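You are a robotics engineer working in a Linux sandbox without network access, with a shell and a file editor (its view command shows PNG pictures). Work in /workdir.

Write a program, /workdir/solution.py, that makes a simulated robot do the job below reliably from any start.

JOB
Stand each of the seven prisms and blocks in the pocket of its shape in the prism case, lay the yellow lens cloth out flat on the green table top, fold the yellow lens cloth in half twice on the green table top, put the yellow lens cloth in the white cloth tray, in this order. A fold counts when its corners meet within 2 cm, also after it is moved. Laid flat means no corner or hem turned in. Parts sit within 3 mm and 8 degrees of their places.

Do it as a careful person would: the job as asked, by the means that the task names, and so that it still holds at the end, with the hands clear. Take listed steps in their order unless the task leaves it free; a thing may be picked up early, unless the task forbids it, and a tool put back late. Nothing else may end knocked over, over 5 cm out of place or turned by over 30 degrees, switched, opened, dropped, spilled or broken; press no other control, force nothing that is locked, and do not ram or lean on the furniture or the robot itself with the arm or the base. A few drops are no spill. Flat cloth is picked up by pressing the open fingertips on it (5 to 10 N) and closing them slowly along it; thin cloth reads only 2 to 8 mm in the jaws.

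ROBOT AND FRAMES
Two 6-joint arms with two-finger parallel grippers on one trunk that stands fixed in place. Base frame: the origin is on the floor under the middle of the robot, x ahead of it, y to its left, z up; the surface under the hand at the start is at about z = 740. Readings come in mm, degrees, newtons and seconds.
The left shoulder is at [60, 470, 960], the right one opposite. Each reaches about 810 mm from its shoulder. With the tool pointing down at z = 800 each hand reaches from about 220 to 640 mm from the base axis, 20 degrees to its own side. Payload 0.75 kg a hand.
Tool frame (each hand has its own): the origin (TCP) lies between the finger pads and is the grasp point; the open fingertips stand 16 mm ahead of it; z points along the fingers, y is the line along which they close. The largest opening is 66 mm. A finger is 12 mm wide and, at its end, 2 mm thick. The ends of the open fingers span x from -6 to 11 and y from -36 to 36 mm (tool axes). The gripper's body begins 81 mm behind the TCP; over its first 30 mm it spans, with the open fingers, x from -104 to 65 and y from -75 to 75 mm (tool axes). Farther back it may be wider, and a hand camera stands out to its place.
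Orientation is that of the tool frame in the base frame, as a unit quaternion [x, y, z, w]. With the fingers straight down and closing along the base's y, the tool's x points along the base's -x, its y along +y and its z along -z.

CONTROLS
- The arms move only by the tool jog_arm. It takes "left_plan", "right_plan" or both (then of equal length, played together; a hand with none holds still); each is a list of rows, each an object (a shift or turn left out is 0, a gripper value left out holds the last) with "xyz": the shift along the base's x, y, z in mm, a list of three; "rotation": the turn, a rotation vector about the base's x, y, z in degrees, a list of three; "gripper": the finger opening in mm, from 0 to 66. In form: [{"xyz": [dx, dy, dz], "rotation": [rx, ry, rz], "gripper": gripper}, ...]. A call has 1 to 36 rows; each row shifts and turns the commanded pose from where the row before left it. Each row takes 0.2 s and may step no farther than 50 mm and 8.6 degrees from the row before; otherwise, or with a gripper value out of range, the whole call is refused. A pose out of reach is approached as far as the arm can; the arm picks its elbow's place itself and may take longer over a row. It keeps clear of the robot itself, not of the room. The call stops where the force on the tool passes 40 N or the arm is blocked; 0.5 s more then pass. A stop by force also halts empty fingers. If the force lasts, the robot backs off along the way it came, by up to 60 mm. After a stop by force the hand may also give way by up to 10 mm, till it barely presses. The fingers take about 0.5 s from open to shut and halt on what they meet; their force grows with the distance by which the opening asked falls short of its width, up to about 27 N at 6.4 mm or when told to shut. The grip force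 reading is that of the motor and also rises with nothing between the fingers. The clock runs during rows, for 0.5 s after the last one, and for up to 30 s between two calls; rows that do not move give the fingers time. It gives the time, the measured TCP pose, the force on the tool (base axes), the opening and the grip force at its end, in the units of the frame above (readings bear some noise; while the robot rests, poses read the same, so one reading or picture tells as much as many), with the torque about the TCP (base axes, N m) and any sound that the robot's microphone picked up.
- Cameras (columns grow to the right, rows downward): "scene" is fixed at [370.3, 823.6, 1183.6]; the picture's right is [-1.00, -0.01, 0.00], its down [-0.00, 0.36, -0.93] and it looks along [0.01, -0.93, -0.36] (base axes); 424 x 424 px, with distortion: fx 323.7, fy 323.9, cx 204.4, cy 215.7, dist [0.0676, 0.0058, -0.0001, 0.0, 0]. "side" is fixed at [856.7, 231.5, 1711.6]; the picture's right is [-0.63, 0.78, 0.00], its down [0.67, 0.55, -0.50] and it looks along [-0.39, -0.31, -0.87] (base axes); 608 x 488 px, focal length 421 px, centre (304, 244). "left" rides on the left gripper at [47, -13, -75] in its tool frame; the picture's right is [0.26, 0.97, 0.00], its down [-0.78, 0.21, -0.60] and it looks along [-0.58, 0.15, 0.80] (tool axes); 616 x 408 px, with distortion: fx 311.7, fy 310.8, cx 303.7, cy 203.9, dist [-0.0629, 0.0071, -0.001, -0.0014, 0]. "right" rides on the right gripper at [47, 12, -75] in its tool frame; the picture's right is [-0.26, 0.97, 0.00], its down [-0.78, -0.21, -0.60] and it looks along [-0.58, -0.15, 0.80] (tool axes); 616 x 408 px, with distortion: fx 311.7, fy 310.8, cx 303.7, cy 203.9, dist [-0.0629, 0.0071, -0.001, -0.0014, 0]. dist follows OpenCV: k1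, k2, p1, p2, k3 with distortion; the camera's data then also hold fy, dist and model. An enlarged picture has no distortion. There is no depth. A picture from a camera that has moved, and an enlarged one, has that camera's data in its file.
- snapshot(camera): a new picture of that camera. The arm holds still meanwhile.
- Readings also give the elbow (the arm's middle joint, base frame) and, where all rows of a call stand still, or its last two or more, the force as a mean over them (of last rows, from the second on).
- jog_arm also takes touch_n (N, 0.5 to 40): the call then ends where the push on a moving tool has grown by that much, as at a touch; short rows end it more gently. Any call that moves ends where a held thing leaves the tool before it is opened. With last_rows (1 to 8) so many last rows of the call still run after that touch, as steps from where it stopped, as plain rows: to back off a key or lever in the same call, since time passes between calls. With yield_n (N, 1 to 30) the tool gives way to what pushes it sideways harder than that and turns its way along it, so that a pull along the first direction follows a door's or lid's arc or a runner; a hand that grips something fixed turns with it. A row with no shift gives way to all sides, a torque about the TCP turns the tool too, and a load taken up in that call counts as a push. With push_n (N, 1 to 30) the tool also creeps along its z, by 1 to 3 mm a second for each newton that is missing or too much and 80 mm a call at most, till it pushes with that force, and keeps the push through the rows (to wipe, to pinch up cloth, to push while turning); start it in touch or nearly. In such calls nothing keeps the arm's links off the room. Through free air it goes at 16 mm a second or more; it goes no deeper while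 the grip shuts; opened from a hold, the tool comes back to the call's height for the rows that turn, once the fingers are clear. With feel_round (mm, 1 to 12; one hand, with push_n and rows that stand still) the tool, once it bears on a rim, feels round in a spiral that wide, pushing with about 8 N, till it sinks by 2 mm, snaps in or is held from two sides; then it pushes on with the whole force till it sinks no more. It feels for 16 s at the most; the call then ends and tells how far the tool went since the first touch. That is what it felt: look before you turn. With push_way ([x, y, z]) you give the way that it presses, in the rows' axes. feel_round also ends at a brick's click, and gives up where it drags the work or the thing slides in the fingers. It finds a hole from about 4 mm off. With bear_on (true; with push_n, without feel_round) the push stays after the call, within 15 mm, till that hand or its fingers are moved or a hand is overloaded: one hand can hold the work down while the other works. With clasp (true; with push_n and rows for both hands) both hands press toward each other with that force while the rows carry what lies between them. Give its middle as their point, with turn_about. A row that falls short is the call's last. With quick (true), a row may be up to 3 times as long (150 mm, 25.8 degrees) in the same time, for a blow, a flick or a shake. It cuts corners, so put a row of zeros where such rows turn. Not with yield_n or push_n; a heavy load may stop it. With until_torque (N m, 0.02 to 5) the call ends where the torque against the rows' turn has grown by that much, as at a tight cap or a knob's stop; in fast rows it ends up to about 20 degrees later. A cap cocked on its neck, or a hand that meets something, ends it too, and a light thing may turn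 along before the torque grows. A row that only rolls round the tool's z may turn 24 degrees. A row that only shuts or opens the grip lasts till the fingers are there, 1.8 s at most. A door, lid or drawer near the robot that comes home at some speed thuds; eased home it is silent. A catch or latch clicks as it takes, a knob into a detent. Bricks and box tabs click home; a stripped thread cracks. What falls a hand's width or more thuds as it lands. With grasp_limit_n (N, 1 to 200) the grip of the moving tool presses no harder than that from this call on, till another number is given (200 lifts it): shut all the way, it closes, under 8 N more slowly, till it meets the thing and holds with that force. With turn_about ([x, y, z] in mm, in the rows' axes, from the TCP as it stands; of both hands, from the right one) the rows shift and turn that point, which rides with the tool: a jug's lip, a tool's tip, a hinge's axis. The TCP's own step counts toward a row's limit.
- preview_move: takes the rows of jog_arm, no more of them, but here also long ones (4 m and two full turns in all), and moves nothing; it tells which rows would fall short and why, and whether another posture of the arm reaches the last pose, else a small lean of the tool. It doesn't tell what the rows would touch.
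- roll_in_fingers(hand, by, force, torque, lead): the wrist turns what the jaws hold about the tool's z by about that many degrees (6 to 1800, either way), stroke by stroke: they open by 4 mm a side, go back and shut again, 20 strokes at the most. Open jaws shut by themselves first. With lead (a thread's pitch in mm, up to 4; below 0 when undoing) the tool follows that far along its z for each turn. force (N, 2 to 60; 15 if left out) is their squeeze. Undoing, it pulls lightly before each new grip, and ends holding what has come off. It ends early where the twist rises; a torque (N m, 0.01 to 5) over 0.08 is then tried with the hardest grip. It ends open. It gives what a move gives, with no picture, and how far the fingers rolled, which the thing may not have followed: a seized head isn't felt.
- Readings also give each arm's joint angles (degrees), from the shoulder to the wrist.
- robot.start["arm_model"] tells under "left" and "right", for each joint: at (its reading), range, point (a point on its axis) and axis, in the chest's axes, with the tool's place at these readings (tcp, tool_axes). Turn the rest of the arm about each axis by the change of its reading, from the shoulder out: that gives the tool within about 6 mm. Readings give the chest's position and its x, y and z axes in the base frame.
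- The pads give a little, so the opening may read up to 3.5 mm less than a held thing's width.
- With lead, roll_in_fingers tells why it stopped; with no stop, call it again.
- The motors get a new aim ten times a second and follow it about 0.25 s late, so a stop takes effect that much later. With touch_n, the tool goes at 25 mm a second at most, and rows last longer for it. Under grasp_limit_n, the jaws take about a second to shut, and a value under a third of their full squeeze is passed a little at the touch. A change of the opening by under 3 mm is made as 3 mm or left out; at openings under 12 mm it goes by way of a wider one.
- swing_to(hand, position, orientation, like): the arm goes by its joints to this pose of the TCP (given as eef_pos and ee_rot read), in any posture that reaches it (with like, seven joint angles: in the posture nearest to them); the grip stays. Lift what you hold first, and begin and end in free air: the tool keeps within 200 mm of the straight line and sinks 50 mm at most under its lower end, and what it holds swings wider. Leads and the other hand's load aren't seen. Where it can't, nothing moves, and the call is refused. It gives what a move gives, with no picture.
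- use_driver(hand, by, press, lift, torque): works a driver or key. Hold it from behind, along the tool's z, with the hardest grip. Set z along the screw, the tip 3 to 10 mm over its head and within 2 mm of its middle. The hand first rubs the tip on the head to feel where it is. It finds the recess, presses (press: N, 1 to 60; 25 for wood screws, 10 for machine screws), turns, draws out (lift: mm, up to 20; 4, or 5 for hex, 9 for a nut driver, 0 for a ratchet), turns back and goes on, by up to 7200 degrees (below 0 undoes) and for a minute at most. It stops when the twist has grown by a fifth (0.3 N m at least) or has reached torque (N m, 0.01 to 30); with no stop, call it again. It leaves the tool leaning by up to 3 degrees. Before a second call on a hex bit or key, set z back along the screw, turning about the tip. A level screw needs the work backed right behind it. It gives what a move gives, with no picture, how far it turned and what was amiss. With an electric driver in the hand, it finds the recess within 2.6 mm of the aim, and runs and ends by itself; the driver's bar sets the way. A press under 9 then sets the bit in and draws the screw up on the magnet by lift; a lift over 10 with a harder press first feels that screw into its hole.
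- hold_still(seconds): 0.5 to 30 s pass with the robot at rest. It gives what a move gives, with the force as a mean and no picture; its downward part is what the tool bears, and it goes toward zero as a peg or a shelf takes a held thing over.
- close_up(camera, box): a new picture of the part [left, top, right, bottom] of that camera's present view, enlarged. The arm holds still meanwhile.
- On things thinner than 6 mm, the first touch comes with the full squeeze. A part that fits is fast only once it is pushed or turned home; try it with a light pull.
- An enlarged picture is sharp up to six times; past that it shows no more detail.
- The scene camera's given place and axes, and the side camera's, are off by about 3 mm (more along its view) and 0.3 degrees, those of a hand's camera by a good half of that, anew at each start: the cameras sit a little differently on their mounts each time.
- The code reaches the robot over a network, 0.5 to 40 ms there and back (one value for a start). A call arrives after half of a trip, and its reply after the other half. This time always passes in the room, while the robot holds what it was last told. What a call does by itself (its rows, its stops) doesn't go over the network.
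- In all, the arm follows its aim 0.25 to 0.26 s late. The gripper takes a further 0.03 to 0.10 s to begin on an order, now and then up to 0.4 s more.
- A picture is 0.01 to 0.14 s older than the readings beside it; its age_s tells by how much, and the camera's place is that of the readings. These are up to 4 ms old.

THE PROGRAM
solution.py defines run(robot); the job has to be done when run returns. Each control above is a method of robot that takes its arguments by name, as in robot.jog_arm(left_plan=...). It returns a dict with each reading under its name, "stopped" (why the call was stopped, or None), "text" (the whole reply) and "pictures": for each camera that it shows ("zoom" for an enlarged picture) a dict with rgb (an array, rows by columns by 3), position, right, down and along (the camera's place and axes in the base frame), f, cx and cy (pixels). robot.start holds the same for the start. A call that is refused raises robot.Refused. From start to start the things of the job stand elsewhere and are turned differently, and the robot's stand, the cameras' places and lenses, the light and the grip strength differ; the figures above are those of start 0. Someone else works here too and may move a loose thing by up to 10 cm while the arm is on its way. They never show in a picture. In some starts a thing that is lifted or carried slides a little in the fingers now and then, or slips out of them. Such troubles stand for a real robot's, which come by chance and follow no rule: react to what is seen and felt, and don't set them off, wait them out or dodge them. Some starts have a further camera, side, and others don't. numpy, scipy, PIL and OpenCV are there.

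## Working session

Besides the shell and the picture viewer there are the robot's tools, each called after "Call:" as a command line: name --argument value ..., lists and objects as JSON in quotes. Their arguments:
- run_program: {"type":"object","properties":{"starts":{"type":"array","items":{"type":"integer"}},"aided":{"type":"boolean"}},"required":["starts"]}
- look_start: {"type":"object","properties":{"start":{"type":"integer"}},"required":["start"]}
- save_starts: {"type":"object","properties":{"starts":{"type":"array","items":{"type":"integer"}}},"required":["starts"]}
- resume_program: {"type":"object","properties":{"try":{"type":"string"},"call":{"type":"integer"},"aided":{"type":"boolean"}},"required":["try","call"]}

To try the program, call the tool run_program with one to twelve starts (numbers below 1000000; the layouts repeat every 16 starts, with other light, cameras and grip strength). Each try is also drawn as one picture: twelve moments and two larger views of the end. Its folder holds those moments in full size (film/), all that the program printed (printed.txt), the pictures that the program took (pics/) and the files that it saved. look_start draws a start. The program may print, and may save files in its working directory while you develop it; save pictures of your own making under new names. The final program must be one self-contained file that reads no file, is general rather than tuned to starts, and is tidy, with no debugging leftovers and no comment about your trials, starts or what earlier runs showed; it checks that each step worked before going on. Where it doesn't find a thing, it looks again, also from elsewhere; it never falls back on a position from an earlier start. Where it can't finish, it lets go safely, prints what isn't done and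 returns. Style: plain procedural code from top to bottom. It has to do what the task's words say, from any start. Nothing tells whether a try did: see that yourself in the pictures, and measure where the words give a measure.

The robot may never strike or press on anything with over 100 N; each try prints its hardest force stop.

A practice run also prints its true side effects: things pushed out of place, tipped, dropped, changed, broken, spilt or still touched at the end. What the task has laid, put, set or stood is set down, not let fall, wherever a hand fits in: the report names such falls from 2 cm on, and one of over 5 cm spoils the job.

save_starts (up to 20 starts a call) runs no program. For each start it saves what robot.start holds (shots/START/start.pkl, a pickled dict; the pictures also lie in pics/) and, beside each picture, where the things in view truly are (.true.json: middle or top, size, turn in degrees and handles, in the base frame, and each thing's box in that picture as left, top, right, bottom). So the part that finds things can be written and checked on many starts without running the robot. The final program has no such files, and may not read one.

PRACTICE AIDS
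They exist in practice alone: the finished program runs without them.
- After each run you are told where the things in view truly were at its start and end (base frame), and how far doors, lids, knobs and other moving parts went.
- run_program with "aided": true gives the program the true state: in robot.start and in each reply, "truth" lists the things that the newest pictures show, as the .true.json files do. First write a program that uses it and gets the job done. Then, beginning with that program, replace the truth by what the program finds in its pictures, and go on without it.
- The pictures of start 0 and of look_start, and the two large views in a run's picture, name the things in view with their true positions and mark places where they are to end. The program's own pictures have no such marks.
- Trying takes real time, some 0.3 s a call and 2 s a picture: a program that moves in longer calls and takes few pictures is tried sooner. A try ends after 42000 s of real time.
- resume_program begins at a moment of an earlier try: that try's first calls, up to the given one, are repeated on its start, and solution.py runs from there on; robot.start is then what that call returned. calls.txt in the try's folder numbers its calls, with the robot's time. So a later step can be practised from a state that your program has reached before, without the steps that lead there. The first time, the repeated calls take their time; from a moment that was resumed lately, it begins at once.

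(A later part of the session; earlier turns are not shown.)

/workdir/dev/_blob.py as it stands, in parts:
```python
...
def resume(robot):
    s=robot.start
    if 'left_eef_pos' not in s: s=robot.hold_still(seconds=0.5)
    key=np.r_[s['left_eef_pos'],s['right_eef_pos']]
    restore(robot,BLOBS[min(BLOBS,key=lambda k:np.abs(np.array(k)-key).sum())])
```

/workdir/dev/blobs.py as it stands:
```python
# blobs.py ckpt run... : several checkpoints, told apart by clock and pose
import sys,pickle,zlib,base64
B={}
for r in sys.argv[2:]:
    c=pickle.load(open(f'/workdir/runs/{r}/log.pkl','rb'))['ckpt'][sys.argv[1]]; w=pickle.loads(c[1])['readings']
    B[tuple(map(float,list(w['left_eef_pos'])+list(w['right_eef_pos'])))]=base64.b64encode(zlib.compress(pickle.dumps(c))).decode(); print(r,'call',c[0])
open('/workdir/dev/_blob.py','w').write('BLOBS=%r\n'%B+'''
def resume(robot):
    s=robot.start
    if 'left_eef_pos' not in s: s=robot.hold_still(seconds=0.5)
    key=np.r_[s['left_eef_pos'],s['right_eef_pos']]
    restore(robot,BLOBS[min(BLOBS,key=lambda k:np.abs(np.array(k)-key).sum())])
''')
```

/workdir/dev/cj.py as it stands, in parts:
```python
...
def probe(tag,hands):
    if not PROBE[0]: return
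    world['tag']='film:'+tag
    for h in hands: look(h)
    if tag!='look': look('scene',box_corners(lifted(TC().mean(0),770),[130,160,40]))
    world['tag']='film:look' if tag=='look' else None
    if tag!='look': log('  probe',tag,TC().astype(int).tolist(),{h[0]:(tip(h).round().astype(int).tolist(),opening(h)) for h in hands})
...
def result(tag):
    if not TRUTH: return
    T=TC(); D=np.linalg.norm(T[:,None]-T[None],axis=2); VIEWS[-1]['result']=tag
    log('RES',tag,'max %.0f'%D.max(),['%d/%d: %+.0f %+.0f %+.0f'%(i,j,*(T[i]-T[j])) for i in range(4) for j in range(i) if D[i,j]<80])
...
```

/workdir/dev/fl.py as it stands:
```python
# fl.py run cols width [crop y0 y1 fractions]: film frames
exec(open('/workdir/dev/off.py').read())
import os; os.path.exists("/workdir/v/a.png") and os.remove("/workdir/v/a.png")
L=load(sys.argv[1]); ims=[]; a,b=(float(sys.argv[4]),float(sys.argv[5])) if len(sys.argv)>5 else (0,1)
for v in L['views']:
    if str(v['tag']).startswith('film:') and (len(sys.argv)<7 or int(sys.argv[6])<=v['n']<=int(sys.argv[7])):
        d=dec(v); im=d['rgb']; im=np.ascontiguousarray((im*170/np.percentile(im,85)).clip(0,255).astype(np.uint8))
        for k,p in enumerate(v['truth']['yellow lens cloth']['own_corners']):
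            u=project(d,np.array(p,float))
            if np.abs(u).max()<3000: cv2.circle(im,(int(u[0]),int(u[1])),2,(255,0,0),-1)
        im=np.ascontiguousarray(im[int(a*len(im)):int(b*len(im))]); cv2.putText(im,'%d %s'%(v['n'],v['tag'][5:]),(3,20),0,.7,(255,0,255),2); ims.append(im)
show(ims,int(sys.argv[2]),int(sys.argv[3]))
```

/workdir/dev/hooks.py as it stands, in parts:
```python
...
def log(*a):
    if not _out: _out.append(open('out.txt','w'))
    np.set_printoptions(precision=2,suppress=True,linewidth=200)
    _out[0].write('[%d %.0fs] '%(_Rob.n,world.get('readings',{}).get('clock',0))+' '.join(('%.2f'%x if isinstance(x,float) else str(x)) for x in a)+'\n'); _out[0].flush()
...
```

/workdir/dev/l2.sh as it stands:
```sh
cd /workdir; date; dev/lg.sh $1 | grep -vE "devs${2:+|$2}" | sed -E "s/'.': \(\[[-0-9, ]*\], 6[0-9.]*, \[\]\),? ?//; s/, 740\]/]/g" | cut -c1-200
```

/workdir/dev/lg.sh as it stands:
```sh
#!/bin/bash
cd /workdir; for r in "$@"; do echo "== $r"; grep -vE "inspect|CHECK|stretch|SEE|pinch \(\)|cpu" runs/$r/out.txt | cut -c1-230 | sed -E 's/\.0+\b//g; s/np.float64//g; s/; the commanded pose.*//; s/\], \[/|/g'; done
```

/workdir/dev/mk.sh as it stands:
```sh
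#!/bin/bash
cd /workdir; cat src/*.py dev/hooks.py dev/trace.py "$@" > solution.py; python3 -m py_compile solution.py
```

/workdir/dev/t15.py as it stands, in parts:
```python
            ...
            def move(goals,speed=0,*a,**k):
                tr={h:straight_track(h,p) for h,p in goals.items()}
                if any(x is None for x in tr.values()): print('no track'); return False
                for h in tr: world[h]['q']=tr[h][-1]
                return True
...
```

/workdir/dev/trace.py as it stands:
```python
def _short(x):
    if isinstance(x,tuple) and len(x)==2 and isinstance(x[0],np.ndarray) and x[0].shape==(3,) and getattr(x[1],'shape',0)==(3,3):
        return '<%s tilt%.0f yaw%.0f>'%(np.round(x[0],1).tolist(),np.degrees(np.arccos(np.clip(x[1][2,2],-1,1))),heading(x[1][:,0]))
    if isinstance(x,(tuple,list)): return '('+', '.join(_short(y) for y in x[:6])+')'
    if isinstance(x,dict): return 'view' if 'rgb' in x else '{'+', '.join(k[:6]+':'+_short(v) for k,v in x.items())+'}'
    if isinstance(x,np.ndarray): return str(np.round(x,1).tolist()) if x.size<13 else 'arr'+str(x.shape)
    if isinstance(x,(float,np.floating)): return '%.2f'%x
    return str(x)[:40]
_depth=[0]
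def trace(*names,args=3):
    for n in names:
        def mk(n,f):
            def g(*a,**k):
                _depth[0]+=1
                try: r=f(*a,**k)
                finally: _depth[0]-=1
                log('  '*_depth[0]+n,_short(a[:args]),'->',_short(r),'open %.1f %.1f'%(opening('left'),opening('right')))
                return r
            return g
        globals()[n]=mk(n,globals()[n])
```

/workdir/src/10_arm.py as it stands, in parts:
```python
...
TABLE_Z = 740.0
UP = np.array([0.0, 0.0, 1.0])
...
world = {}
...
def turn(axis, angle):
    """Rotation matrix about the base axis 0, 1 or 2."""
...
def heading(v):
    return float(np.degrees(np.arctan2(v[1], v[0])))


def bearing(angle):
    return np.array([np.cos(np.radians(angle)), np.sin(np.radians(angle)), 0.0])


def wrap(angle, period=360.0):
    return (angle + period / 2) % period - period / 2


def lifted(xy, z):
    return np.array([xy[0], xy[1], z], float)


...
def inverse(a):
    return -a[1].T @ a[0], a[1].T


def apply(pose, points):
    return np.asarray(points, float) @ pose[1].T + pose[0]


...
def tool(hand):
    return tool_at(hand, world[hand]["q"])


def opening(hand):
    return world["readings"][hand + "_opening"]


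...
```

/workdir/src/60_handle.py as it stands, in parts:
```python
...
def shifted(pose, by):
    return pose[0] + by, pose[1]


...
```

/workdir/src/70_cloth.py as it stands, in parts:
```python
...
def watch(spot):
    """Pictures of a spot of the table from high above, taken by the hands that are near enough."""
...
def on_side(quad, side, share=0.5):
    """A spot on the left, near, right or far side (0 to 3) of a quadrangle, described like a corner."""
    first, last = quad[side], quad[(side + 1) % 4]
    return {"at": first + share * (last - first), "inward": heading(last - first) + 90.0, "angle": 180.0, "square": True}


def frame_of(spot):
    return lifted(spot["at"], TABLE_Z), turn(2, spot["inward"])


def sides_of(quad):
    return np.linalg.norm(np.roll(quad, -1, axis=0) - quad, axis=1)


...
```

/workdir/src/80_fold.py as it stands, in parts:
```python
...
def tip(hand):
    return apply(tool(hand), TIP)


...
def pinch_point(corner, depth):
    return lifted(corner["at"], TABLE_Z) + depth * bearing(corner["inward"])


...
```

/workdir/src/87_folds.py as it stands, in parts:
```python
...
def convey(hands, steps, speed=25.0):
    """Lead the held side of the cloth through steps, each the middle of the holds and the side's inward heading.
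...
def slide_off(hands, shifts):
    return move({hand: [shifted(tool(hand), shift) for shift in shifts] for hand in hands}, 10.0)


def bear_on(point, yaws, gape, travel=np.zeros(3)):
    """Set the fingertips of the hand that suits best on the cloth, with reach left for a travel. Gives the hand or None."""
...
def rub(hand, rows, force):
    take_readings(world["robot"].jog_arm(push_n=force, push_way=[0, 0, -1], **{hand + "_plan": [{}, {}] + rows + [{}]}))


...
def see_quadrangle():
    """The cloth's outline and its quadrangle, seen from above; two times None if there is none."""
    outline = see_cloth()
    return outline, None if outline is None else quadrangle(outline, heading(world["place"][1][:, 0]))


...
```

View /workdir/v/a.png

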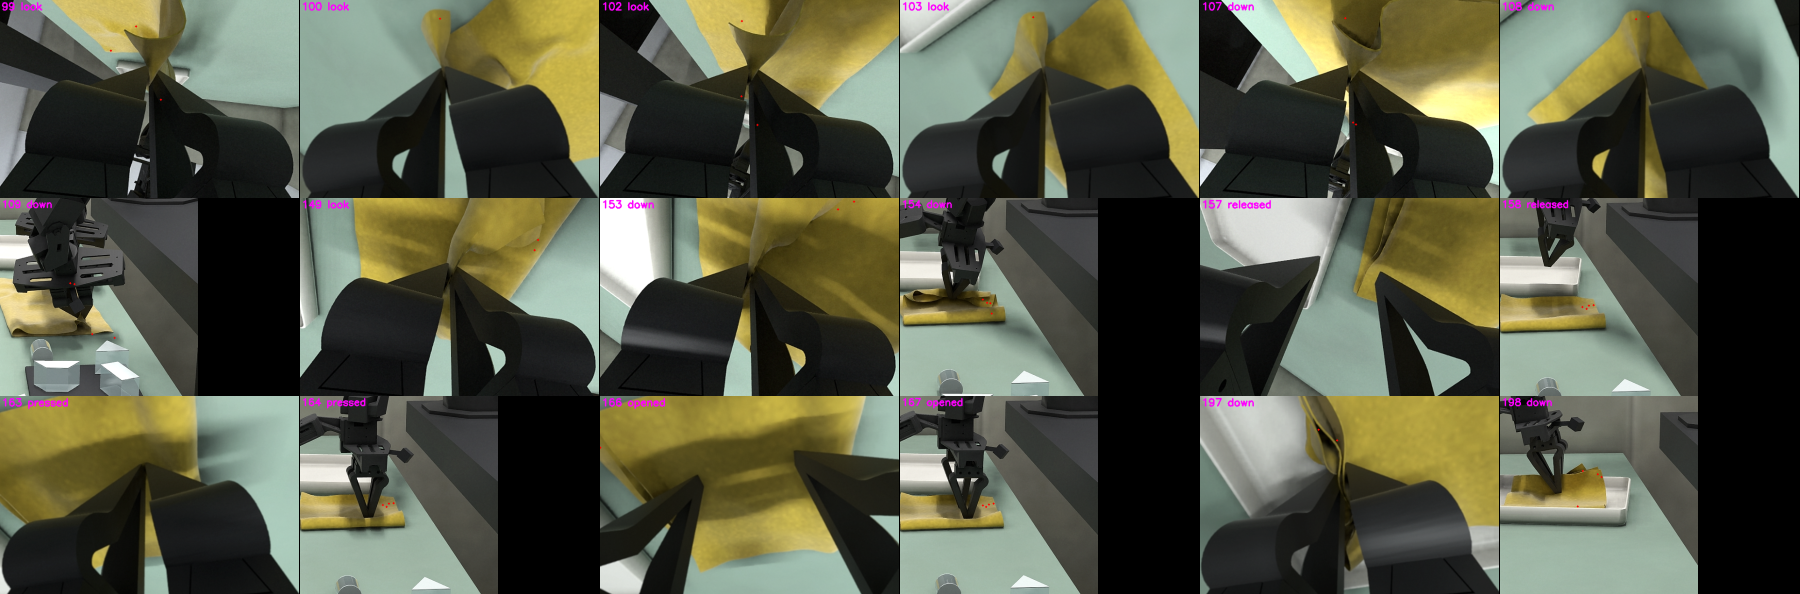

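```bash
cd /workdir; python3 dev/blobs.py packet 069_start37; cp dev/_blob.py dev/_b69.py; grep -n "PLATFORM" src/*.py | head -3; cat > dev/pl.py <<'E'
def res(tag):
    probe(tag,['right']); result(tag); log('   open',opening('right'))
def pleat_stow(quad,side,share,inset,gape=46.,across=False,top=62.):
    hem=on_side(quad,side); spot=on_side(quad,side,share); p=pinch_point(spot,inset); tray=world['tray']; length=sides_of(quad)[[1,3]].mean()
    yaws=np.array([0.,180.])+hem['inward']+90*across
    hand=bear_on(p,yaws,gape); bite=apply(inverse(frame_of(hem)),lifted(tip(hand),TABLE_Z))
    for _ in range(3):
        rub(hand,[{'gripper':float(g)} for g in np.linspace(opening(hand),0,12)[1:]]+[{}],7.)
        if opening(hand)<9: break
    res('pinched'); world[hand]['hold']=np.zeros(3),frame_of(hem)[1].T@tool(hand)[1]; world[hand]['stance']={}
    inward=hem['inward']+wrap(heading(tray[1][:,0])-hem['inward'],90.); goal=(tray[0]-length/2*bearing(inward),turn(2,inward)); first=lifted(tip(hand),TABLE_Z)
    convey([hand],[(first+20*UP,hem['inward']),(first+top*UP+8*bearing(hem['inward']),hem['inward'])],15.); res('lifted')
    convey([hand],[(apply(goal,bite+[x,0,z]),inward) for x,z in ((150,top),(70,top))],15.); res('over')
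    convey([hand],[(apply(goal,bite+[x,0,z]),inward) for x,z in ((8,top-8),(0,25),(0,6))],15.); res('down')
    move({hand:[shifted(tool(hand),-6*UP)]},4.)
    rub(hand,[{'gripper':float(g)} for g in np.linspace(opening(hand),gape+4,12)[1:]]+[{}],4.); res('opened')
    slide_off([hand],[15*UP,50*UP]); res('released'); world['cloth']=tray[0]; world['tag']='film:top'; watch(tray[0]); world['tag']=None
E
cat > dev/e61.py <<'E'
def main(robot):
    resume(robot); o,q=see_quadrangle(); pleat_stow(q,2,.4,30.)
E
dev/mk.sh dev/_b69.py dev/cj.py dev/pl.py dev/e61.py
```

```text
069_start37 call 187
src/60_handle.py:7:PLATFORM = np.array([[183.0, y, z] for y in range(-800, 800, 12) for z in range(836, 745, -15)])
src/60_handle.py:47:    return np.concatenate(points + [apply(world["case"], lid), PLATFORM])
```

Call:
resume_program --try "069_start37" --call 187 --aided true

```text
start 37: the program ran to its end; ended at 359 s after 28 calls; force stops 0; side effects: optics tray was pushed out of place; picture: runs/070_start37/film.png
truly, at the start (base frame, mm): prism case middle [575.0, 342.0, 749.0], turned 96.0 degrees; triangular prism middle [302.0, 299.0, 761.0], turned -60.0 degrees; half round block middle [307.0, 475.0, 761.0], turned -98.0 degrees; right angle prism middle [348.0, 543.0, 758.0], turned 105.0 degrees; oblong block middle [300.0, 366.0, 761.0], turned -161.0 degrees; round rod lens middle [375.0, 251.0, 753.0], turned -180.0 degrees; splitter cube middle [413.0, 430.0, 758.0], turned -81.0 degrees; trapezoid prism middle [366.0, 344.0, 761.0], turned -5.0 degrees; yellow lens cloth middle [595.0, -212.0, 760.0], its own corners [[570.0, -127.0, 741.0], [598.0, -208.0, 740.0], [661.0, -331.0, 741.0], [571.0, -242.0, 765.0]], 19% lying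 open; green table top top [635.0, 350.0, 740.0], turned -90.0 degrees; white cloth tray inside top [394.0, -195.0, 743.0], turned -98.0 degrees; black pad middle [335.0, 400.0, 743.0], turned -90.0 degrees; white cloth tray middle [394.0, -195.0, 752.0], turned -98.0 degrees
truly, at the end (base frame, mm): prism case middle [575.0, 342.0, 749.0], turned 96.0 degrees; triangular prism middle [302.0, 299.0, 761.0], turned -60.0 degrees; half round block middle [307.0, 475.0, 761.0], turned -98.0 degrees; right angle prism middle [348.0, 543.0, 758.0], turned 105.0 degrees; oblong block middle [300.0, 366.0, 761.0], turned -161.0 degrees; round rod lens middle [375.0, 251.0, 753.0], turned -180.0 degrees; splitter cube middle [413.0, 430.0, 758.0], turned -81.0 degrees; trapezoid prism middle [366.0, 344.0, 761.0], turned -5.0 degrees; yellow lens cloth middle [357.0, -204.0, 757.0], its own corners [[290.0, -174.0, 741.0], [264.0, -188.0, 760.0], [318.0, -364.0, 749.0], [285.0, -155.0, 741.0]], 35% lying open; green table top top [635.0, 350.0, 740.0], turned -90.0 degrees; white cloth tray inside top [376.0, -301.0, 743.0], turned -99.0 degrees; black pad middle [335.0, 400.0, 743.0], turned -90.0 degrees; white cloth tray middle [376.0, -301.0, 752.0], turned -99.0 degrees
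```

```bash
cd /workdir; dev/l2.sh 070_start37 probe; python3 dev/fl.py 070_start37 6 300
```

```text
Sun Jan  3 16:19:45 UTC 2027
== 070_start37
[197 341s] RES pinched max 22 ['1/0: -8 +15 +1', '2/0: +4 +19 +10', '2/1: +12 +4 +9', '3/0: -5 +10 +0', '3/1: +3 -5 -1', '3/2: -9 -9 -10']
[197 341s]    open 2.10
[200 343s] RES lifted max 52 ['1/0: -7 +15 +4', '2/0: +43 +25 +15', '2/1: +50 +10 +11', '3/0: -3 +10 +0', '3/1: +4 -5 -4', '3/2: -46 -15 -15']
[200 343s]    open 2.10
[203 347s] RES over max 159 ['1/0: -27 -1 +7', '3/0: -4 +14 -1', '3/1: +23 +15 -8']
[203 347s]    open 2.10
[206 350s] RES down max 207 ['1/0: -26 +4 +17', '3/0: -5 +19 +0', '3/1: +21 +15 -17']
[206 350s]    open 2.10
[210 355s] RES opened max 212 ['1/0: -26 -14 +19', '3/0: -5 +19 +0', '3/1: +21 +33 -19']
[210 355s]    open 49.10
[213 357s] RES released max 212 ['1/0: -26 -14 +19', '3/0: -5 +19 +0', '3/1: +21 +33 -19']
[213 357s]    open 49.80
```

View /workdir/v/a.png

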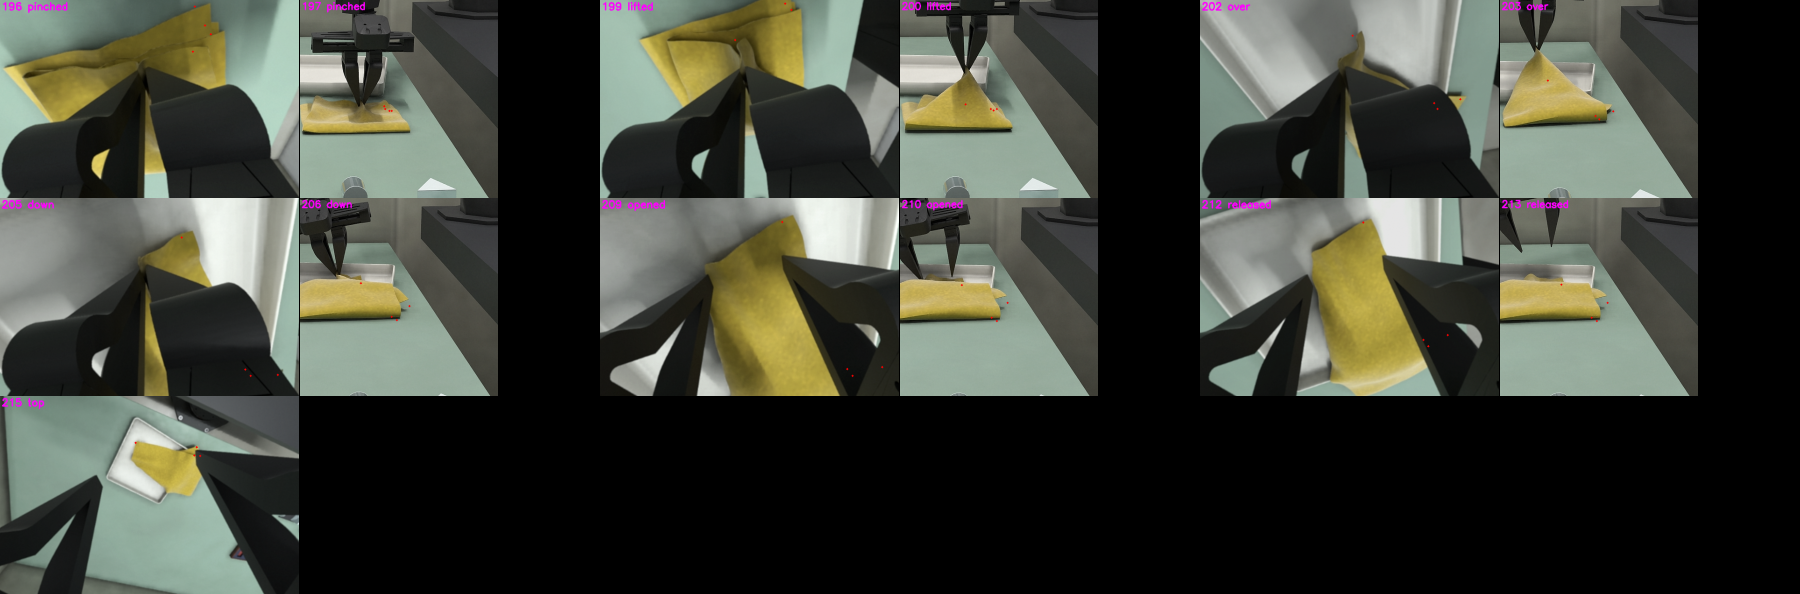

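```bash
cd /workdir && wc -l src/*.py dev/cj.py && cat src/10_arm.py src/20_move.py
```

```text
   204 src/10_arm.py
   192 src/20_move.py
   133 src/30_see.py
   171 src/40_case.py
    76 src/45_calibrate.py
   209 src/50_prisms.py
   449 src/60_handle.py
   232 src/70_cloth.py
   337 src/80_fold.py
   115 src/85_spread.py
   226 src/87_folds.py
    88 src/88_job.py
    14 src/90_start.py
    52 dev/cj.py
  2498 total
"""Stand seven prisms in their case, then spread a lens cloth, fold it twice and put it in its tray.

All lengths are in mm and all angles in degrees. A pose is a pair (position, rotation matrix).
"""
import itertools

import cv2
import numpy as np
from scipy import ndimage
from scipy.optimize import least_squares, linear_sum_assignment
from scipy.spatial import cKDTree
from scipy.spatial.transform import Rotation

HANDS = ("left", "right")
TABLE_Z = 740.0
UP = np.array([0.0, 0.0, 1.0])

# What the program knows at the moment: the robot, its last readings, and a record for each arm.
world = {}


# ---------------------------------------------------------------- geometry

def unit(v):
    v = np.asarray(v, float)
    return v / (np.linalg.norm(v, axis=-1, keepdims=True) + 1e-12)


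def turn(axis, angle):
    """Rotation matrix about the base axis 0, 1 or 2."""
    c, s = np.cos(np.radians(angle)), np.sin(np.radians(angle))
    i, j = (axis + 1) % 3, (axis + 2) % 3
    R = np.eye(3)
    R[i, i] = R[j, j] = c
    R[j, i], R[i, j] = s, -s
    return R


def to_matrix(rotvec):
    return cv2.Rodrigues(np.radians(np.asarray(rotvec, float)))[0]


def to_rotvec(R):
    return Rotation.from_matrix(R).as_rotvec(degrees=True)


def heading(v):
    return float(np.degrees(np.arctan2(v[1], v[0])))


def bearing(angle):
    return np.array([np.cos(np.radians(angle)), np.sin(np.radians(angle)), 0.0])


def wrap(angle, period=360.0):
    return (angle + period / 2) % period - period / 2


def lifted(xy, z):
    return np.array([xy[0], xy[1], z], float)


def pointing(yaw, lean=0.0):
    """Fingers down, leaning by `lean` toward the heading `yaw`, and closing across that heading."""
    return turn(2, yaw) @ turn(1, 180.0 - lean)


def compose(a, b):
    return a[0] + a[1] @ b[0], a[1] @ b[1]


def inverse(a):
    return -a[1].T @ a[0], a[1].T


def apply(pose, points):
    return np.asarray(points, float) @ pose[1].T + pose[0]


def blend(a, b, t):
    return a[0] + t * (b[0] - a[0]), to_matrix(t * to_rotvec(b[1] @ a[1].T)) @ a[1]


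def gap(a, b):
    """Distance and angle between two poses."""
    return float(np.linalg.norm(a[0] - b[0])), float(np.linalg.norm(to_rotvec(a[1] @ b[1].T)))


# ---------------------------------------------------------------- the arms' kinematics

UPPER_ARM, ELBOW_SET, FOREARM, HAND_LENGTH = 305.9, 11.22, 299.9, 199.8
JOINTS = [0, 1, 3, 4, 5, 6]
JOINT_LOW = np.array([-175.0, -104.0, 25.0, -175.0, -105.0, -175.0])
JOINT_HIGH = np.array([175.0, 70.0, 178.0, 175.0, 126.0, 175.0])
SENSE = {"left": np.array([-1, 1, 1, -1, 1, -1.0]), "right": np.ones(6)}
TOOL_AXES = turn(1, 90.0)


def chain(hand, q):
    """Tool pose, elbow and wrist of the ideal arm at the joint angles q."""
    q = q * SENSE[hand]
    waist = turn(2, q[0])
    elbow = world[hand]["shoulder"] + waist @ turn(1, q[1] + ELBOW_SET)[:, 2] * UPPER_ARM
    forearm = waist @ turn(1, q[1] + q[2] - 90.0)
    wrist = elbow + forearm[:, 0] * FOREARM
    R = forearm @ turn(0, q[3]) @ turn(1, q[4]) @ turn(0, q[5]) @ TOOL_AXES
    return (wrist + R[:, 2] * HAND_LENGTH, R), elbow, wrist


def ideal_joints(hand, pose, near):
    """Joint angles of the ideal arm for a pose, with the wrist's posture nearest to `near`; None beyond reach."""
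    d = pose[0] - pose[1][:, 2] * HAND_LENGTH - world[hand]["shoulder"]
    span, rise = np.linalg.norm(d), np.degrees(np.arctan2(d[2], np.hypot(d[0], d[1])))
    if not 60.0 < span < UPPER_ARM + FOREARM - 0.5:
        return None
    at_shoulder = np.degrees(np.arccos((UPPER_ARM ** 2 + span ** 2 - FOREARM ** 2) / (2 * UPPER_ARM * span)))
    at_wrist = np.degrees(np.arccos((FOREARM ** 2 + span ** 2 - UPPER_ARM ** 2) / (2 * FOREARM * span)))
    waist, shoulder, pitch = heading(d), 90.0 - rise - at_shoulder - ELBOW_SET, at_wrist - rise
    W = (turn(2, waist) @ turn(1, pitch)).T @ pose[1] @ TOOL_AXES.T
    bend = np.degrees(np.arccos(np.clip(W[0, 0], -1, 1)))
    roll, spin = heading([-W[2, 0], W[1, 0]]), heading([W[0, 2], W[0, 1]])
    options = [np.array([waist, shoulder, pitch + 90.0 - shoulder, *w]) * SENSE[hand]
               for w in ((roll, bend, spin), (wrap(roll + 180.0), -bend, wrap(spin + 180.0)))]
    return min(options, key=lambda q: np.abs(q - near)[3:5].sum())


def gravity_load(hand, q):
    """Rough torque of the arm's weight on each joint, in N m."""
    (_, R), elbow, wrist = chain(hand, q)
    shoulder, waist = world[hand]["shoulder"], q[0] * SENSE[hand][0]
    out, along = bearing(waist), unit(wrist - elbow)
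    hand_centre = wrist + 90.0 * R[:, 2] - 15.0 * R[:, 0]
    moment = np.cross(hand_centre - wrist, -UP) * 0.009
    pitch_axis = to_matrix(along * q[3] * SENSE[hand][3]) @ bearing(waist + 90.0)
    at_elbow = ((hand_centre - elbow) * 0.009 + (wrist - elbow) * 0.0035) @ out
    at_shoulder = at_elbow + (elbow - shoulder) @ out * 0.020
    return np.array([0.0, at_shoulder, at_elbow, moment @ along, moment @ pitch_axis, moment @ R[:, 2]]) * SENSE[hand]


# The calibration of an arm: joint zeros, joint flex, shift and tilt of its foot, shift and tilt of its camera.
ZEROS, FLEX, FOOT_SHIFT, FOOT_TILT, LENS_SHIFT, LENS_TILT = (
    slice(0, 6), slice(6, 12), slice(12, 15), slice(15, 18), slice(18, 21), slice(21, 24))
CALIBRATION_SPREAD = np.array([1.0, 0.8, 0.8, 3.0, 2.0, 3.0] + [0.01, 0.06, 0.1, 0.5, 0.5, 0.01]
                              + [1.0] * 3 + [0.3] * 3 + [2.0] * 3 + [0.2] * 3)


def foot_pose(hand, calibration):
    R, shoulder = to_matrix(calibration[FOOT_TILT]), world[hand]["shoulder"]
    return shoulder - R @ shoulder + calibration[FOOT_SHIFT], R


def tool_at(hand, q, calibration=None, load=None):
    """Where the tool truly is when the joints read q."""
    c = world[hand]["calibration"] if calibration is None else calibration
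    load = gravity_load(hand, q) if load is None else load
    return compose(foot_pose(hand, c), chain(hand, q + c[ZEROS] + c[FLEX] * load)[0])


def camera_mount(hand, calibration=None):
    c = world[hand]["calibration"] if calibration is None else calibration
    position, R = world[hand]["mount"]
    return position + c[LENS_SHIFT], to_matrix(c[LENS_TILT]) @ R


def joints_for(hand, pose, near=None, margin=2.0):
    """Joint readings that truly bring the tool to a pose; None if it is out of reach."""
    c = world[hand]["calibration"]
    near = world[hand]["q"] if near is None else near
    q = ideal_joints(hand, compose(inverse(foot_pose(hand, c)), pose), near + c[ZEROS])
    if q is None:
        return None
    q = q - c[ZEROS] - c[FLEX] * gravity_load(hand, q - c[ZEROS])
    room = np.array([1.0, 1.0, 4.0, 3.0, 2.0, 3.0]) * margin
    return q if np.all((q > JOINT_LOW + room) & (q < JOINT_HIGH - room)) else None


def posture_for(hand, pose, margin=2.0):
    """Joints for a pose with the wrist bent the usual way and clear of its straight position; else None."""
    q = joints_for(hand, pose, np.array([0.0, 0.0, 0.0, 0.0, 90.0, 0.0]), margin)
    return q if q is not None and q[4] > 14.0 and abs(q[3]) < 110.0 else None


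def tool(hand):
    return tool_at(hand, world[hand]["q"])


def opening(hand):
    return world["readings"][hand + "_opening"]


def read_joints(hand, readings):
    """Joint angles, sharpened with the finer readings of the elbow and the tool."""
    q = np.array(readings[hand + "_joint angles"], float)[JOINTS]
    R = Rotation.from_quat(readings[hand + "_ee_rot"]).as_matrix()

    def misfit(x):
        (position, axes), elbow, _ = chain(hand, x)
        twist = axes @ R.T
        return np.r_[(x - q) / 0.04, (position - readings[hand + "_eef_pos"]) / 0.15,
                     (elbow - readings[hand + "_elbow"]) / 0.2, (twist - twist.T)[[2, 0, 1], [1, 2, 0]] / 0.0016]

    r = misfit(q)
    slope = np.array([(misfit(q + 0.01 * e) - r) / 0.01 for e in np.eye(6)]).T
    return q - np.linalg.lstsq(slope, r, rcond=None)[0]


# ---------------------------------------------------------------- moving the arms

# A joint rests short of its command: its weight sags it, and friction holds it anywhere in a band.
# An arm's "slack" tells where in that band each joint is, from -1 to 1.
SAG = np.array([0.0, 0.17, 0.125, 0.5, 0.6, 0.0])
BAND = np.array([0.15, 0.50, 0.48, 0.12, 0.20, 0.15])
BAND_PER_LOAD = np.array([0.0, 0.09, 0.0, 0.0, 0.0, 0.0])


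def friction_band(hand, q):
    return BAND + BAND_PER_LOAD * np.abs(gravity_load(hand, q))


def command_for(hand, q, slack):
    return q - SAG * gravity_load(hand, q) + slack * friction_band(hand, q)


def take_readings(reply, commands=None):
    """Note a reply; `commands` holds the last joint command of each hand that was moved."""
    world["readings"] = reply
    for hand in HANDS:
        arm = world[hand]
        q = read_joints(hand, reply)
        if commands and hand in commands:
            command = q if reply["stopped"] else commands[hand]
            slack = (command - command_for(hand, q, 0.0)) / friction_band(hand, q)
            arm["slack"] = np.clip(slack, -1.0, 1.0)
        arm["q"] = q
    return reply


def rows_along(hand, path):
    """The rows that lead the joints through `path`, and the last joint command."""
    arm = world[hand]
    q, slack = arm["q"], arm["slack"]
    command = command_for(hand, q, slack)
    pose, rows = chain(hand, command)[0], []
    for target in path:
        moving = np.abs(target - q) > 0.03
        slack, q = np.where(moving, np.sign(target - q), slack), np.where(moving, target, q)
        command = command_for(hand, target, slack)
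        ahead = chain(hand, command)[0]
        rows.append({"xyz": ahead[0] - pose[0], "rotation": to_rotvec(ahead[1] @ pose[1].T)})
        pose = ahead
    return rows, command


def within_row_limits(rows):
    """Carry what exceeds a row's limits over to the next row."""
    shift, twist, result = np.zeros(3), np.eye(3), []
    for row in rows:
        shift, twist = shift + row["xyz"], to_matrix(row["rotation"]) @ twist
        step = shift * min(1.0, 49.0 / (np.linalg.norm(shift) + 1e-9))
        rotvec = to_rotvec(twist)
        rotvec *= min(1.0, 8.5 / (np.linalg.norm(rotvec) + 1e-9))
        shift, twist = shift - step, twist @ to_matrix(-rotvec)
        result.append(dict(row, xyz=step.tolist(), rotation=rotvec.tolist()))
    return result


def follow(paths, grips=None, **options):
    """Lead one or both hands through joint paths of equal length; `grips` gives openings row by row."""
    count = len(next(iter(paths.values())))
    for first in range(0, count, 36):
        plans, commands = {}, {}
        for hand, path in paths.items():
            rows, commands[hand] = rows_along(hand, path[first:first + 36])
            for row, grip in zip(rows, (grips or {}).get(hand, [])[first:first + 36]):
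                row["gripper"] = float(np.clip(grip, 0.0, 66.0))
            plans[hand + "_plan"] = within_row_limits(rows)
        reply = take_readings(world["robot"].jog_arm(**plans, **options), commands)
        if reply["stopped"]:
            return False
    return True


def pace(tracks, speed):
    """Rows for dense joint tracks of equal length: at most `speed` mm a row, easing in and out."""
    effort = 0.0
    for hand, track in tracks.items():
        poses = [chain(hand, q)[0] for q in track]
        steps = np.array([gap(a, b) for a, b in zip(poses, poses[1:])])
        swing = np.abs(np.diff(track, axis=0)).max(axis=1)
        effort = np.maximum(effort, np.max([steps[:, 0] / speed, steps[:, 1] / 7.0, swing / 12.0], axis=0))
    marks = np.r_[0.0, np.cumsum(effort + 1e-9)]
    count = int(np.ceil(marks[-1])) + (2 if marks[-1] > 1.0 else 1 if marks[-1] > 0.3 else 0)
    weights = np.minimum(np.minimum(np.arange(1, count + 1) / 2.0, np.arange(count, 0, -1) / 2.5), 1.0)
    at = np.cumsum(weights) / weights.sum() * marks[-1]
    return {hand: np.array([np.interp(at, marks, joint) for joint in np.array(track).T]).T
            for hand, track in tracks.items()}


def straight_track(hand, poses, q=None, steps=8):
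    """Joints along straight lines through `poses`, from q on; None where the arm cannot follow them."""
    track = [world[hand]["q"] if q is None else q]
    for goal in poses:
        origin = tool_at(hand, track[-1])
        for t in np.arange(1, steps + 1) / steps:
            ahead = joints_for(hand, blend(origin, goal, t), track[-1], margin=0.5)
            if ahead is None or np.abs(ahead - track[-1]).max() > 60.0:
                return None
            track.append(ahead)
    return np.array(track)


def move(goals, speed=30.0, grips=None, **options):
    """Move hands in straight lines through their lists of poses. Tells whether they got through."""
    tracks = {hand: straight_track(hand, poses) for hand, poses in goals.items()}
    if any(track is None for track in tracks.values()):
        return False
    return follow(pace(tracks, speed), {hand: [grip] for hand, grip in (grips or {}).items()}, **options)


def settle(goals, tolerance=1.0, tries=3):
    """Bring hands to their poses, correcting until they are within `tolerance`."""
    for _ in range(tries):
        off = {hand: [pose] for hand, pose in goals.items()
               if np.max(np.array(gap(tool(hand), pose)) / [1.0, 0.6]) > tolerance}
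        if not off or not move(off, speed=15.0):
            break
    return all(gap(tool(hand), pose)[0] < 3.0 * tolerance for hand, pose in goals.items())


def set_grips(grips, rows=1, **options):
    """Open or shut fingers, evenly over some rows, with the arms at rest."""
    plans = {hand + "_plan": [{"gripper": float(np.clip(g, 0.0, 66.0))}
                              for g in np.linspace(opening(hand), grip, rows + 1)[1:]]
             for hand, grip in grips.items()}
    return take_readings(world["robot"].jog_arm(**plans, **options))


# A finger's sections in the tool frame: z, least and greatest x, and its inner and outer y from the pad.
FINGER = np.array([[-75.0, -25, 23, 5, 28], [-51, -36, 27, 4, 28], [-34, -29, 13, 3, 24], [16, -7, 5.5, 0, 2.5]])
# The rest of the hand as boxes (middle and half size): rail, camera, housing and wrist.
BODY = np.array([[[0, 0, -95], [33, 77, 16]], [[42, 0, -89], [23, 25, 11]],
                 [[-75, 0, -118], [40, 27, 22]], [[0, 0, -175], [42, 45, 65]]], float)


def box_corners(centre, half):
    return np.asarray(centre, float) + np.array(list(itertools.product((-1, 1), repeat=3))) * half


def finger_corners(section, gape, side):
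    z, x_low, x_high, y_in, y_out = section
    return np.array([[x, side * (gape / 2 + y), z] for x in (x_low, x_high) for y in (y_in, y_out)])


BODY_CORNERS = np.concatenate([box_corners(*box) for box in BODY])


def lowest_point(pose, gape=66.0, load=()):
    """Height of the lowest point of the hand and of the points `load` (tool frame) that it carries."""
    fingers = [finger_corners(section, gape, side) for section in FINGER for side in (-1, 1)]
    return apply(pose, np.concatenate([BODY_CORNERS, *fingers, np.reshape(load, (-1, 3))]))[:, 2].min()


def clearance(pose, gape, points):
    """Distance from the hand, with the space between its fingers, to the nearest of some points."""
    local = apply(inverse(pose), np.reshape(points, (-1, 3)))
    x, y, z = local.T
    x_low, x_high, _, y_out = (np.interp(z, FINGER[:, 0], column) for column in FINGER[:, 1:].T)
    beyond = [np.c_[np.maximum(x_low - x, x - x_high), np.abs(y) - gape / 2 - y_out, np.abs(z + 30.0) - 46.0]]
    beyond += [np.abs(local - middle) - half for middle, half in BODY]
    return min(np.linalg.norm(part.clip(0), axis=1).min(initial=np.inf) for part in beyond)


def swing_track(hand, goal, floor, load):
    """Joints from here to the joints `goal`, arched to keep the hand above `floor`; a load is kept at that height."""
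    track = np.linspace(world[hand]["q"], goal, 25)
    ends = [lowest_point(tool_at(hand, q), load=load) for q in track[[0, -1]]]
    for k, way in enumerate(track[1:-1], 1):
        least = min(floor, ends[0] + 25.0 * k, ends[1] + 25.0 * (24 - k))
        most = max(floor, ends[0] - 10.0 * k, ends[1] - 10.0 * (24 - k)) if len(load) else np.inf
        for _ in range(6):
            pose = tool_at(hand, way)
            height = lowest_point(pose, load=load)
            lack = np.clip(height, least, most) - height
            if abs(lack) < 1.0:
                break
            way[1] -= np.degrees(lack / max(np.linalg.norm((pose[0] - world[hand]["shoulder"])[:2]), 250.0))
    return track


def swing(hand, goal, floor=TABLE_Z + 70.0, speed=45.0, grip=None, load=()):
    """Take a hand through free air to the joints `goal`. Tells whether it arrived."""
    for _ in range(2):
        follow(pace({hand: swing_track(hand, goal, floor, load)}, speed), None if grip is None else {hand: [grip]})
        if gap(tool(hand), tool_at(hand, goal))[0] < 15.0 and np.abs(world[hand]["q"] - goal).max() < 25.0:
            return True
    return False
```

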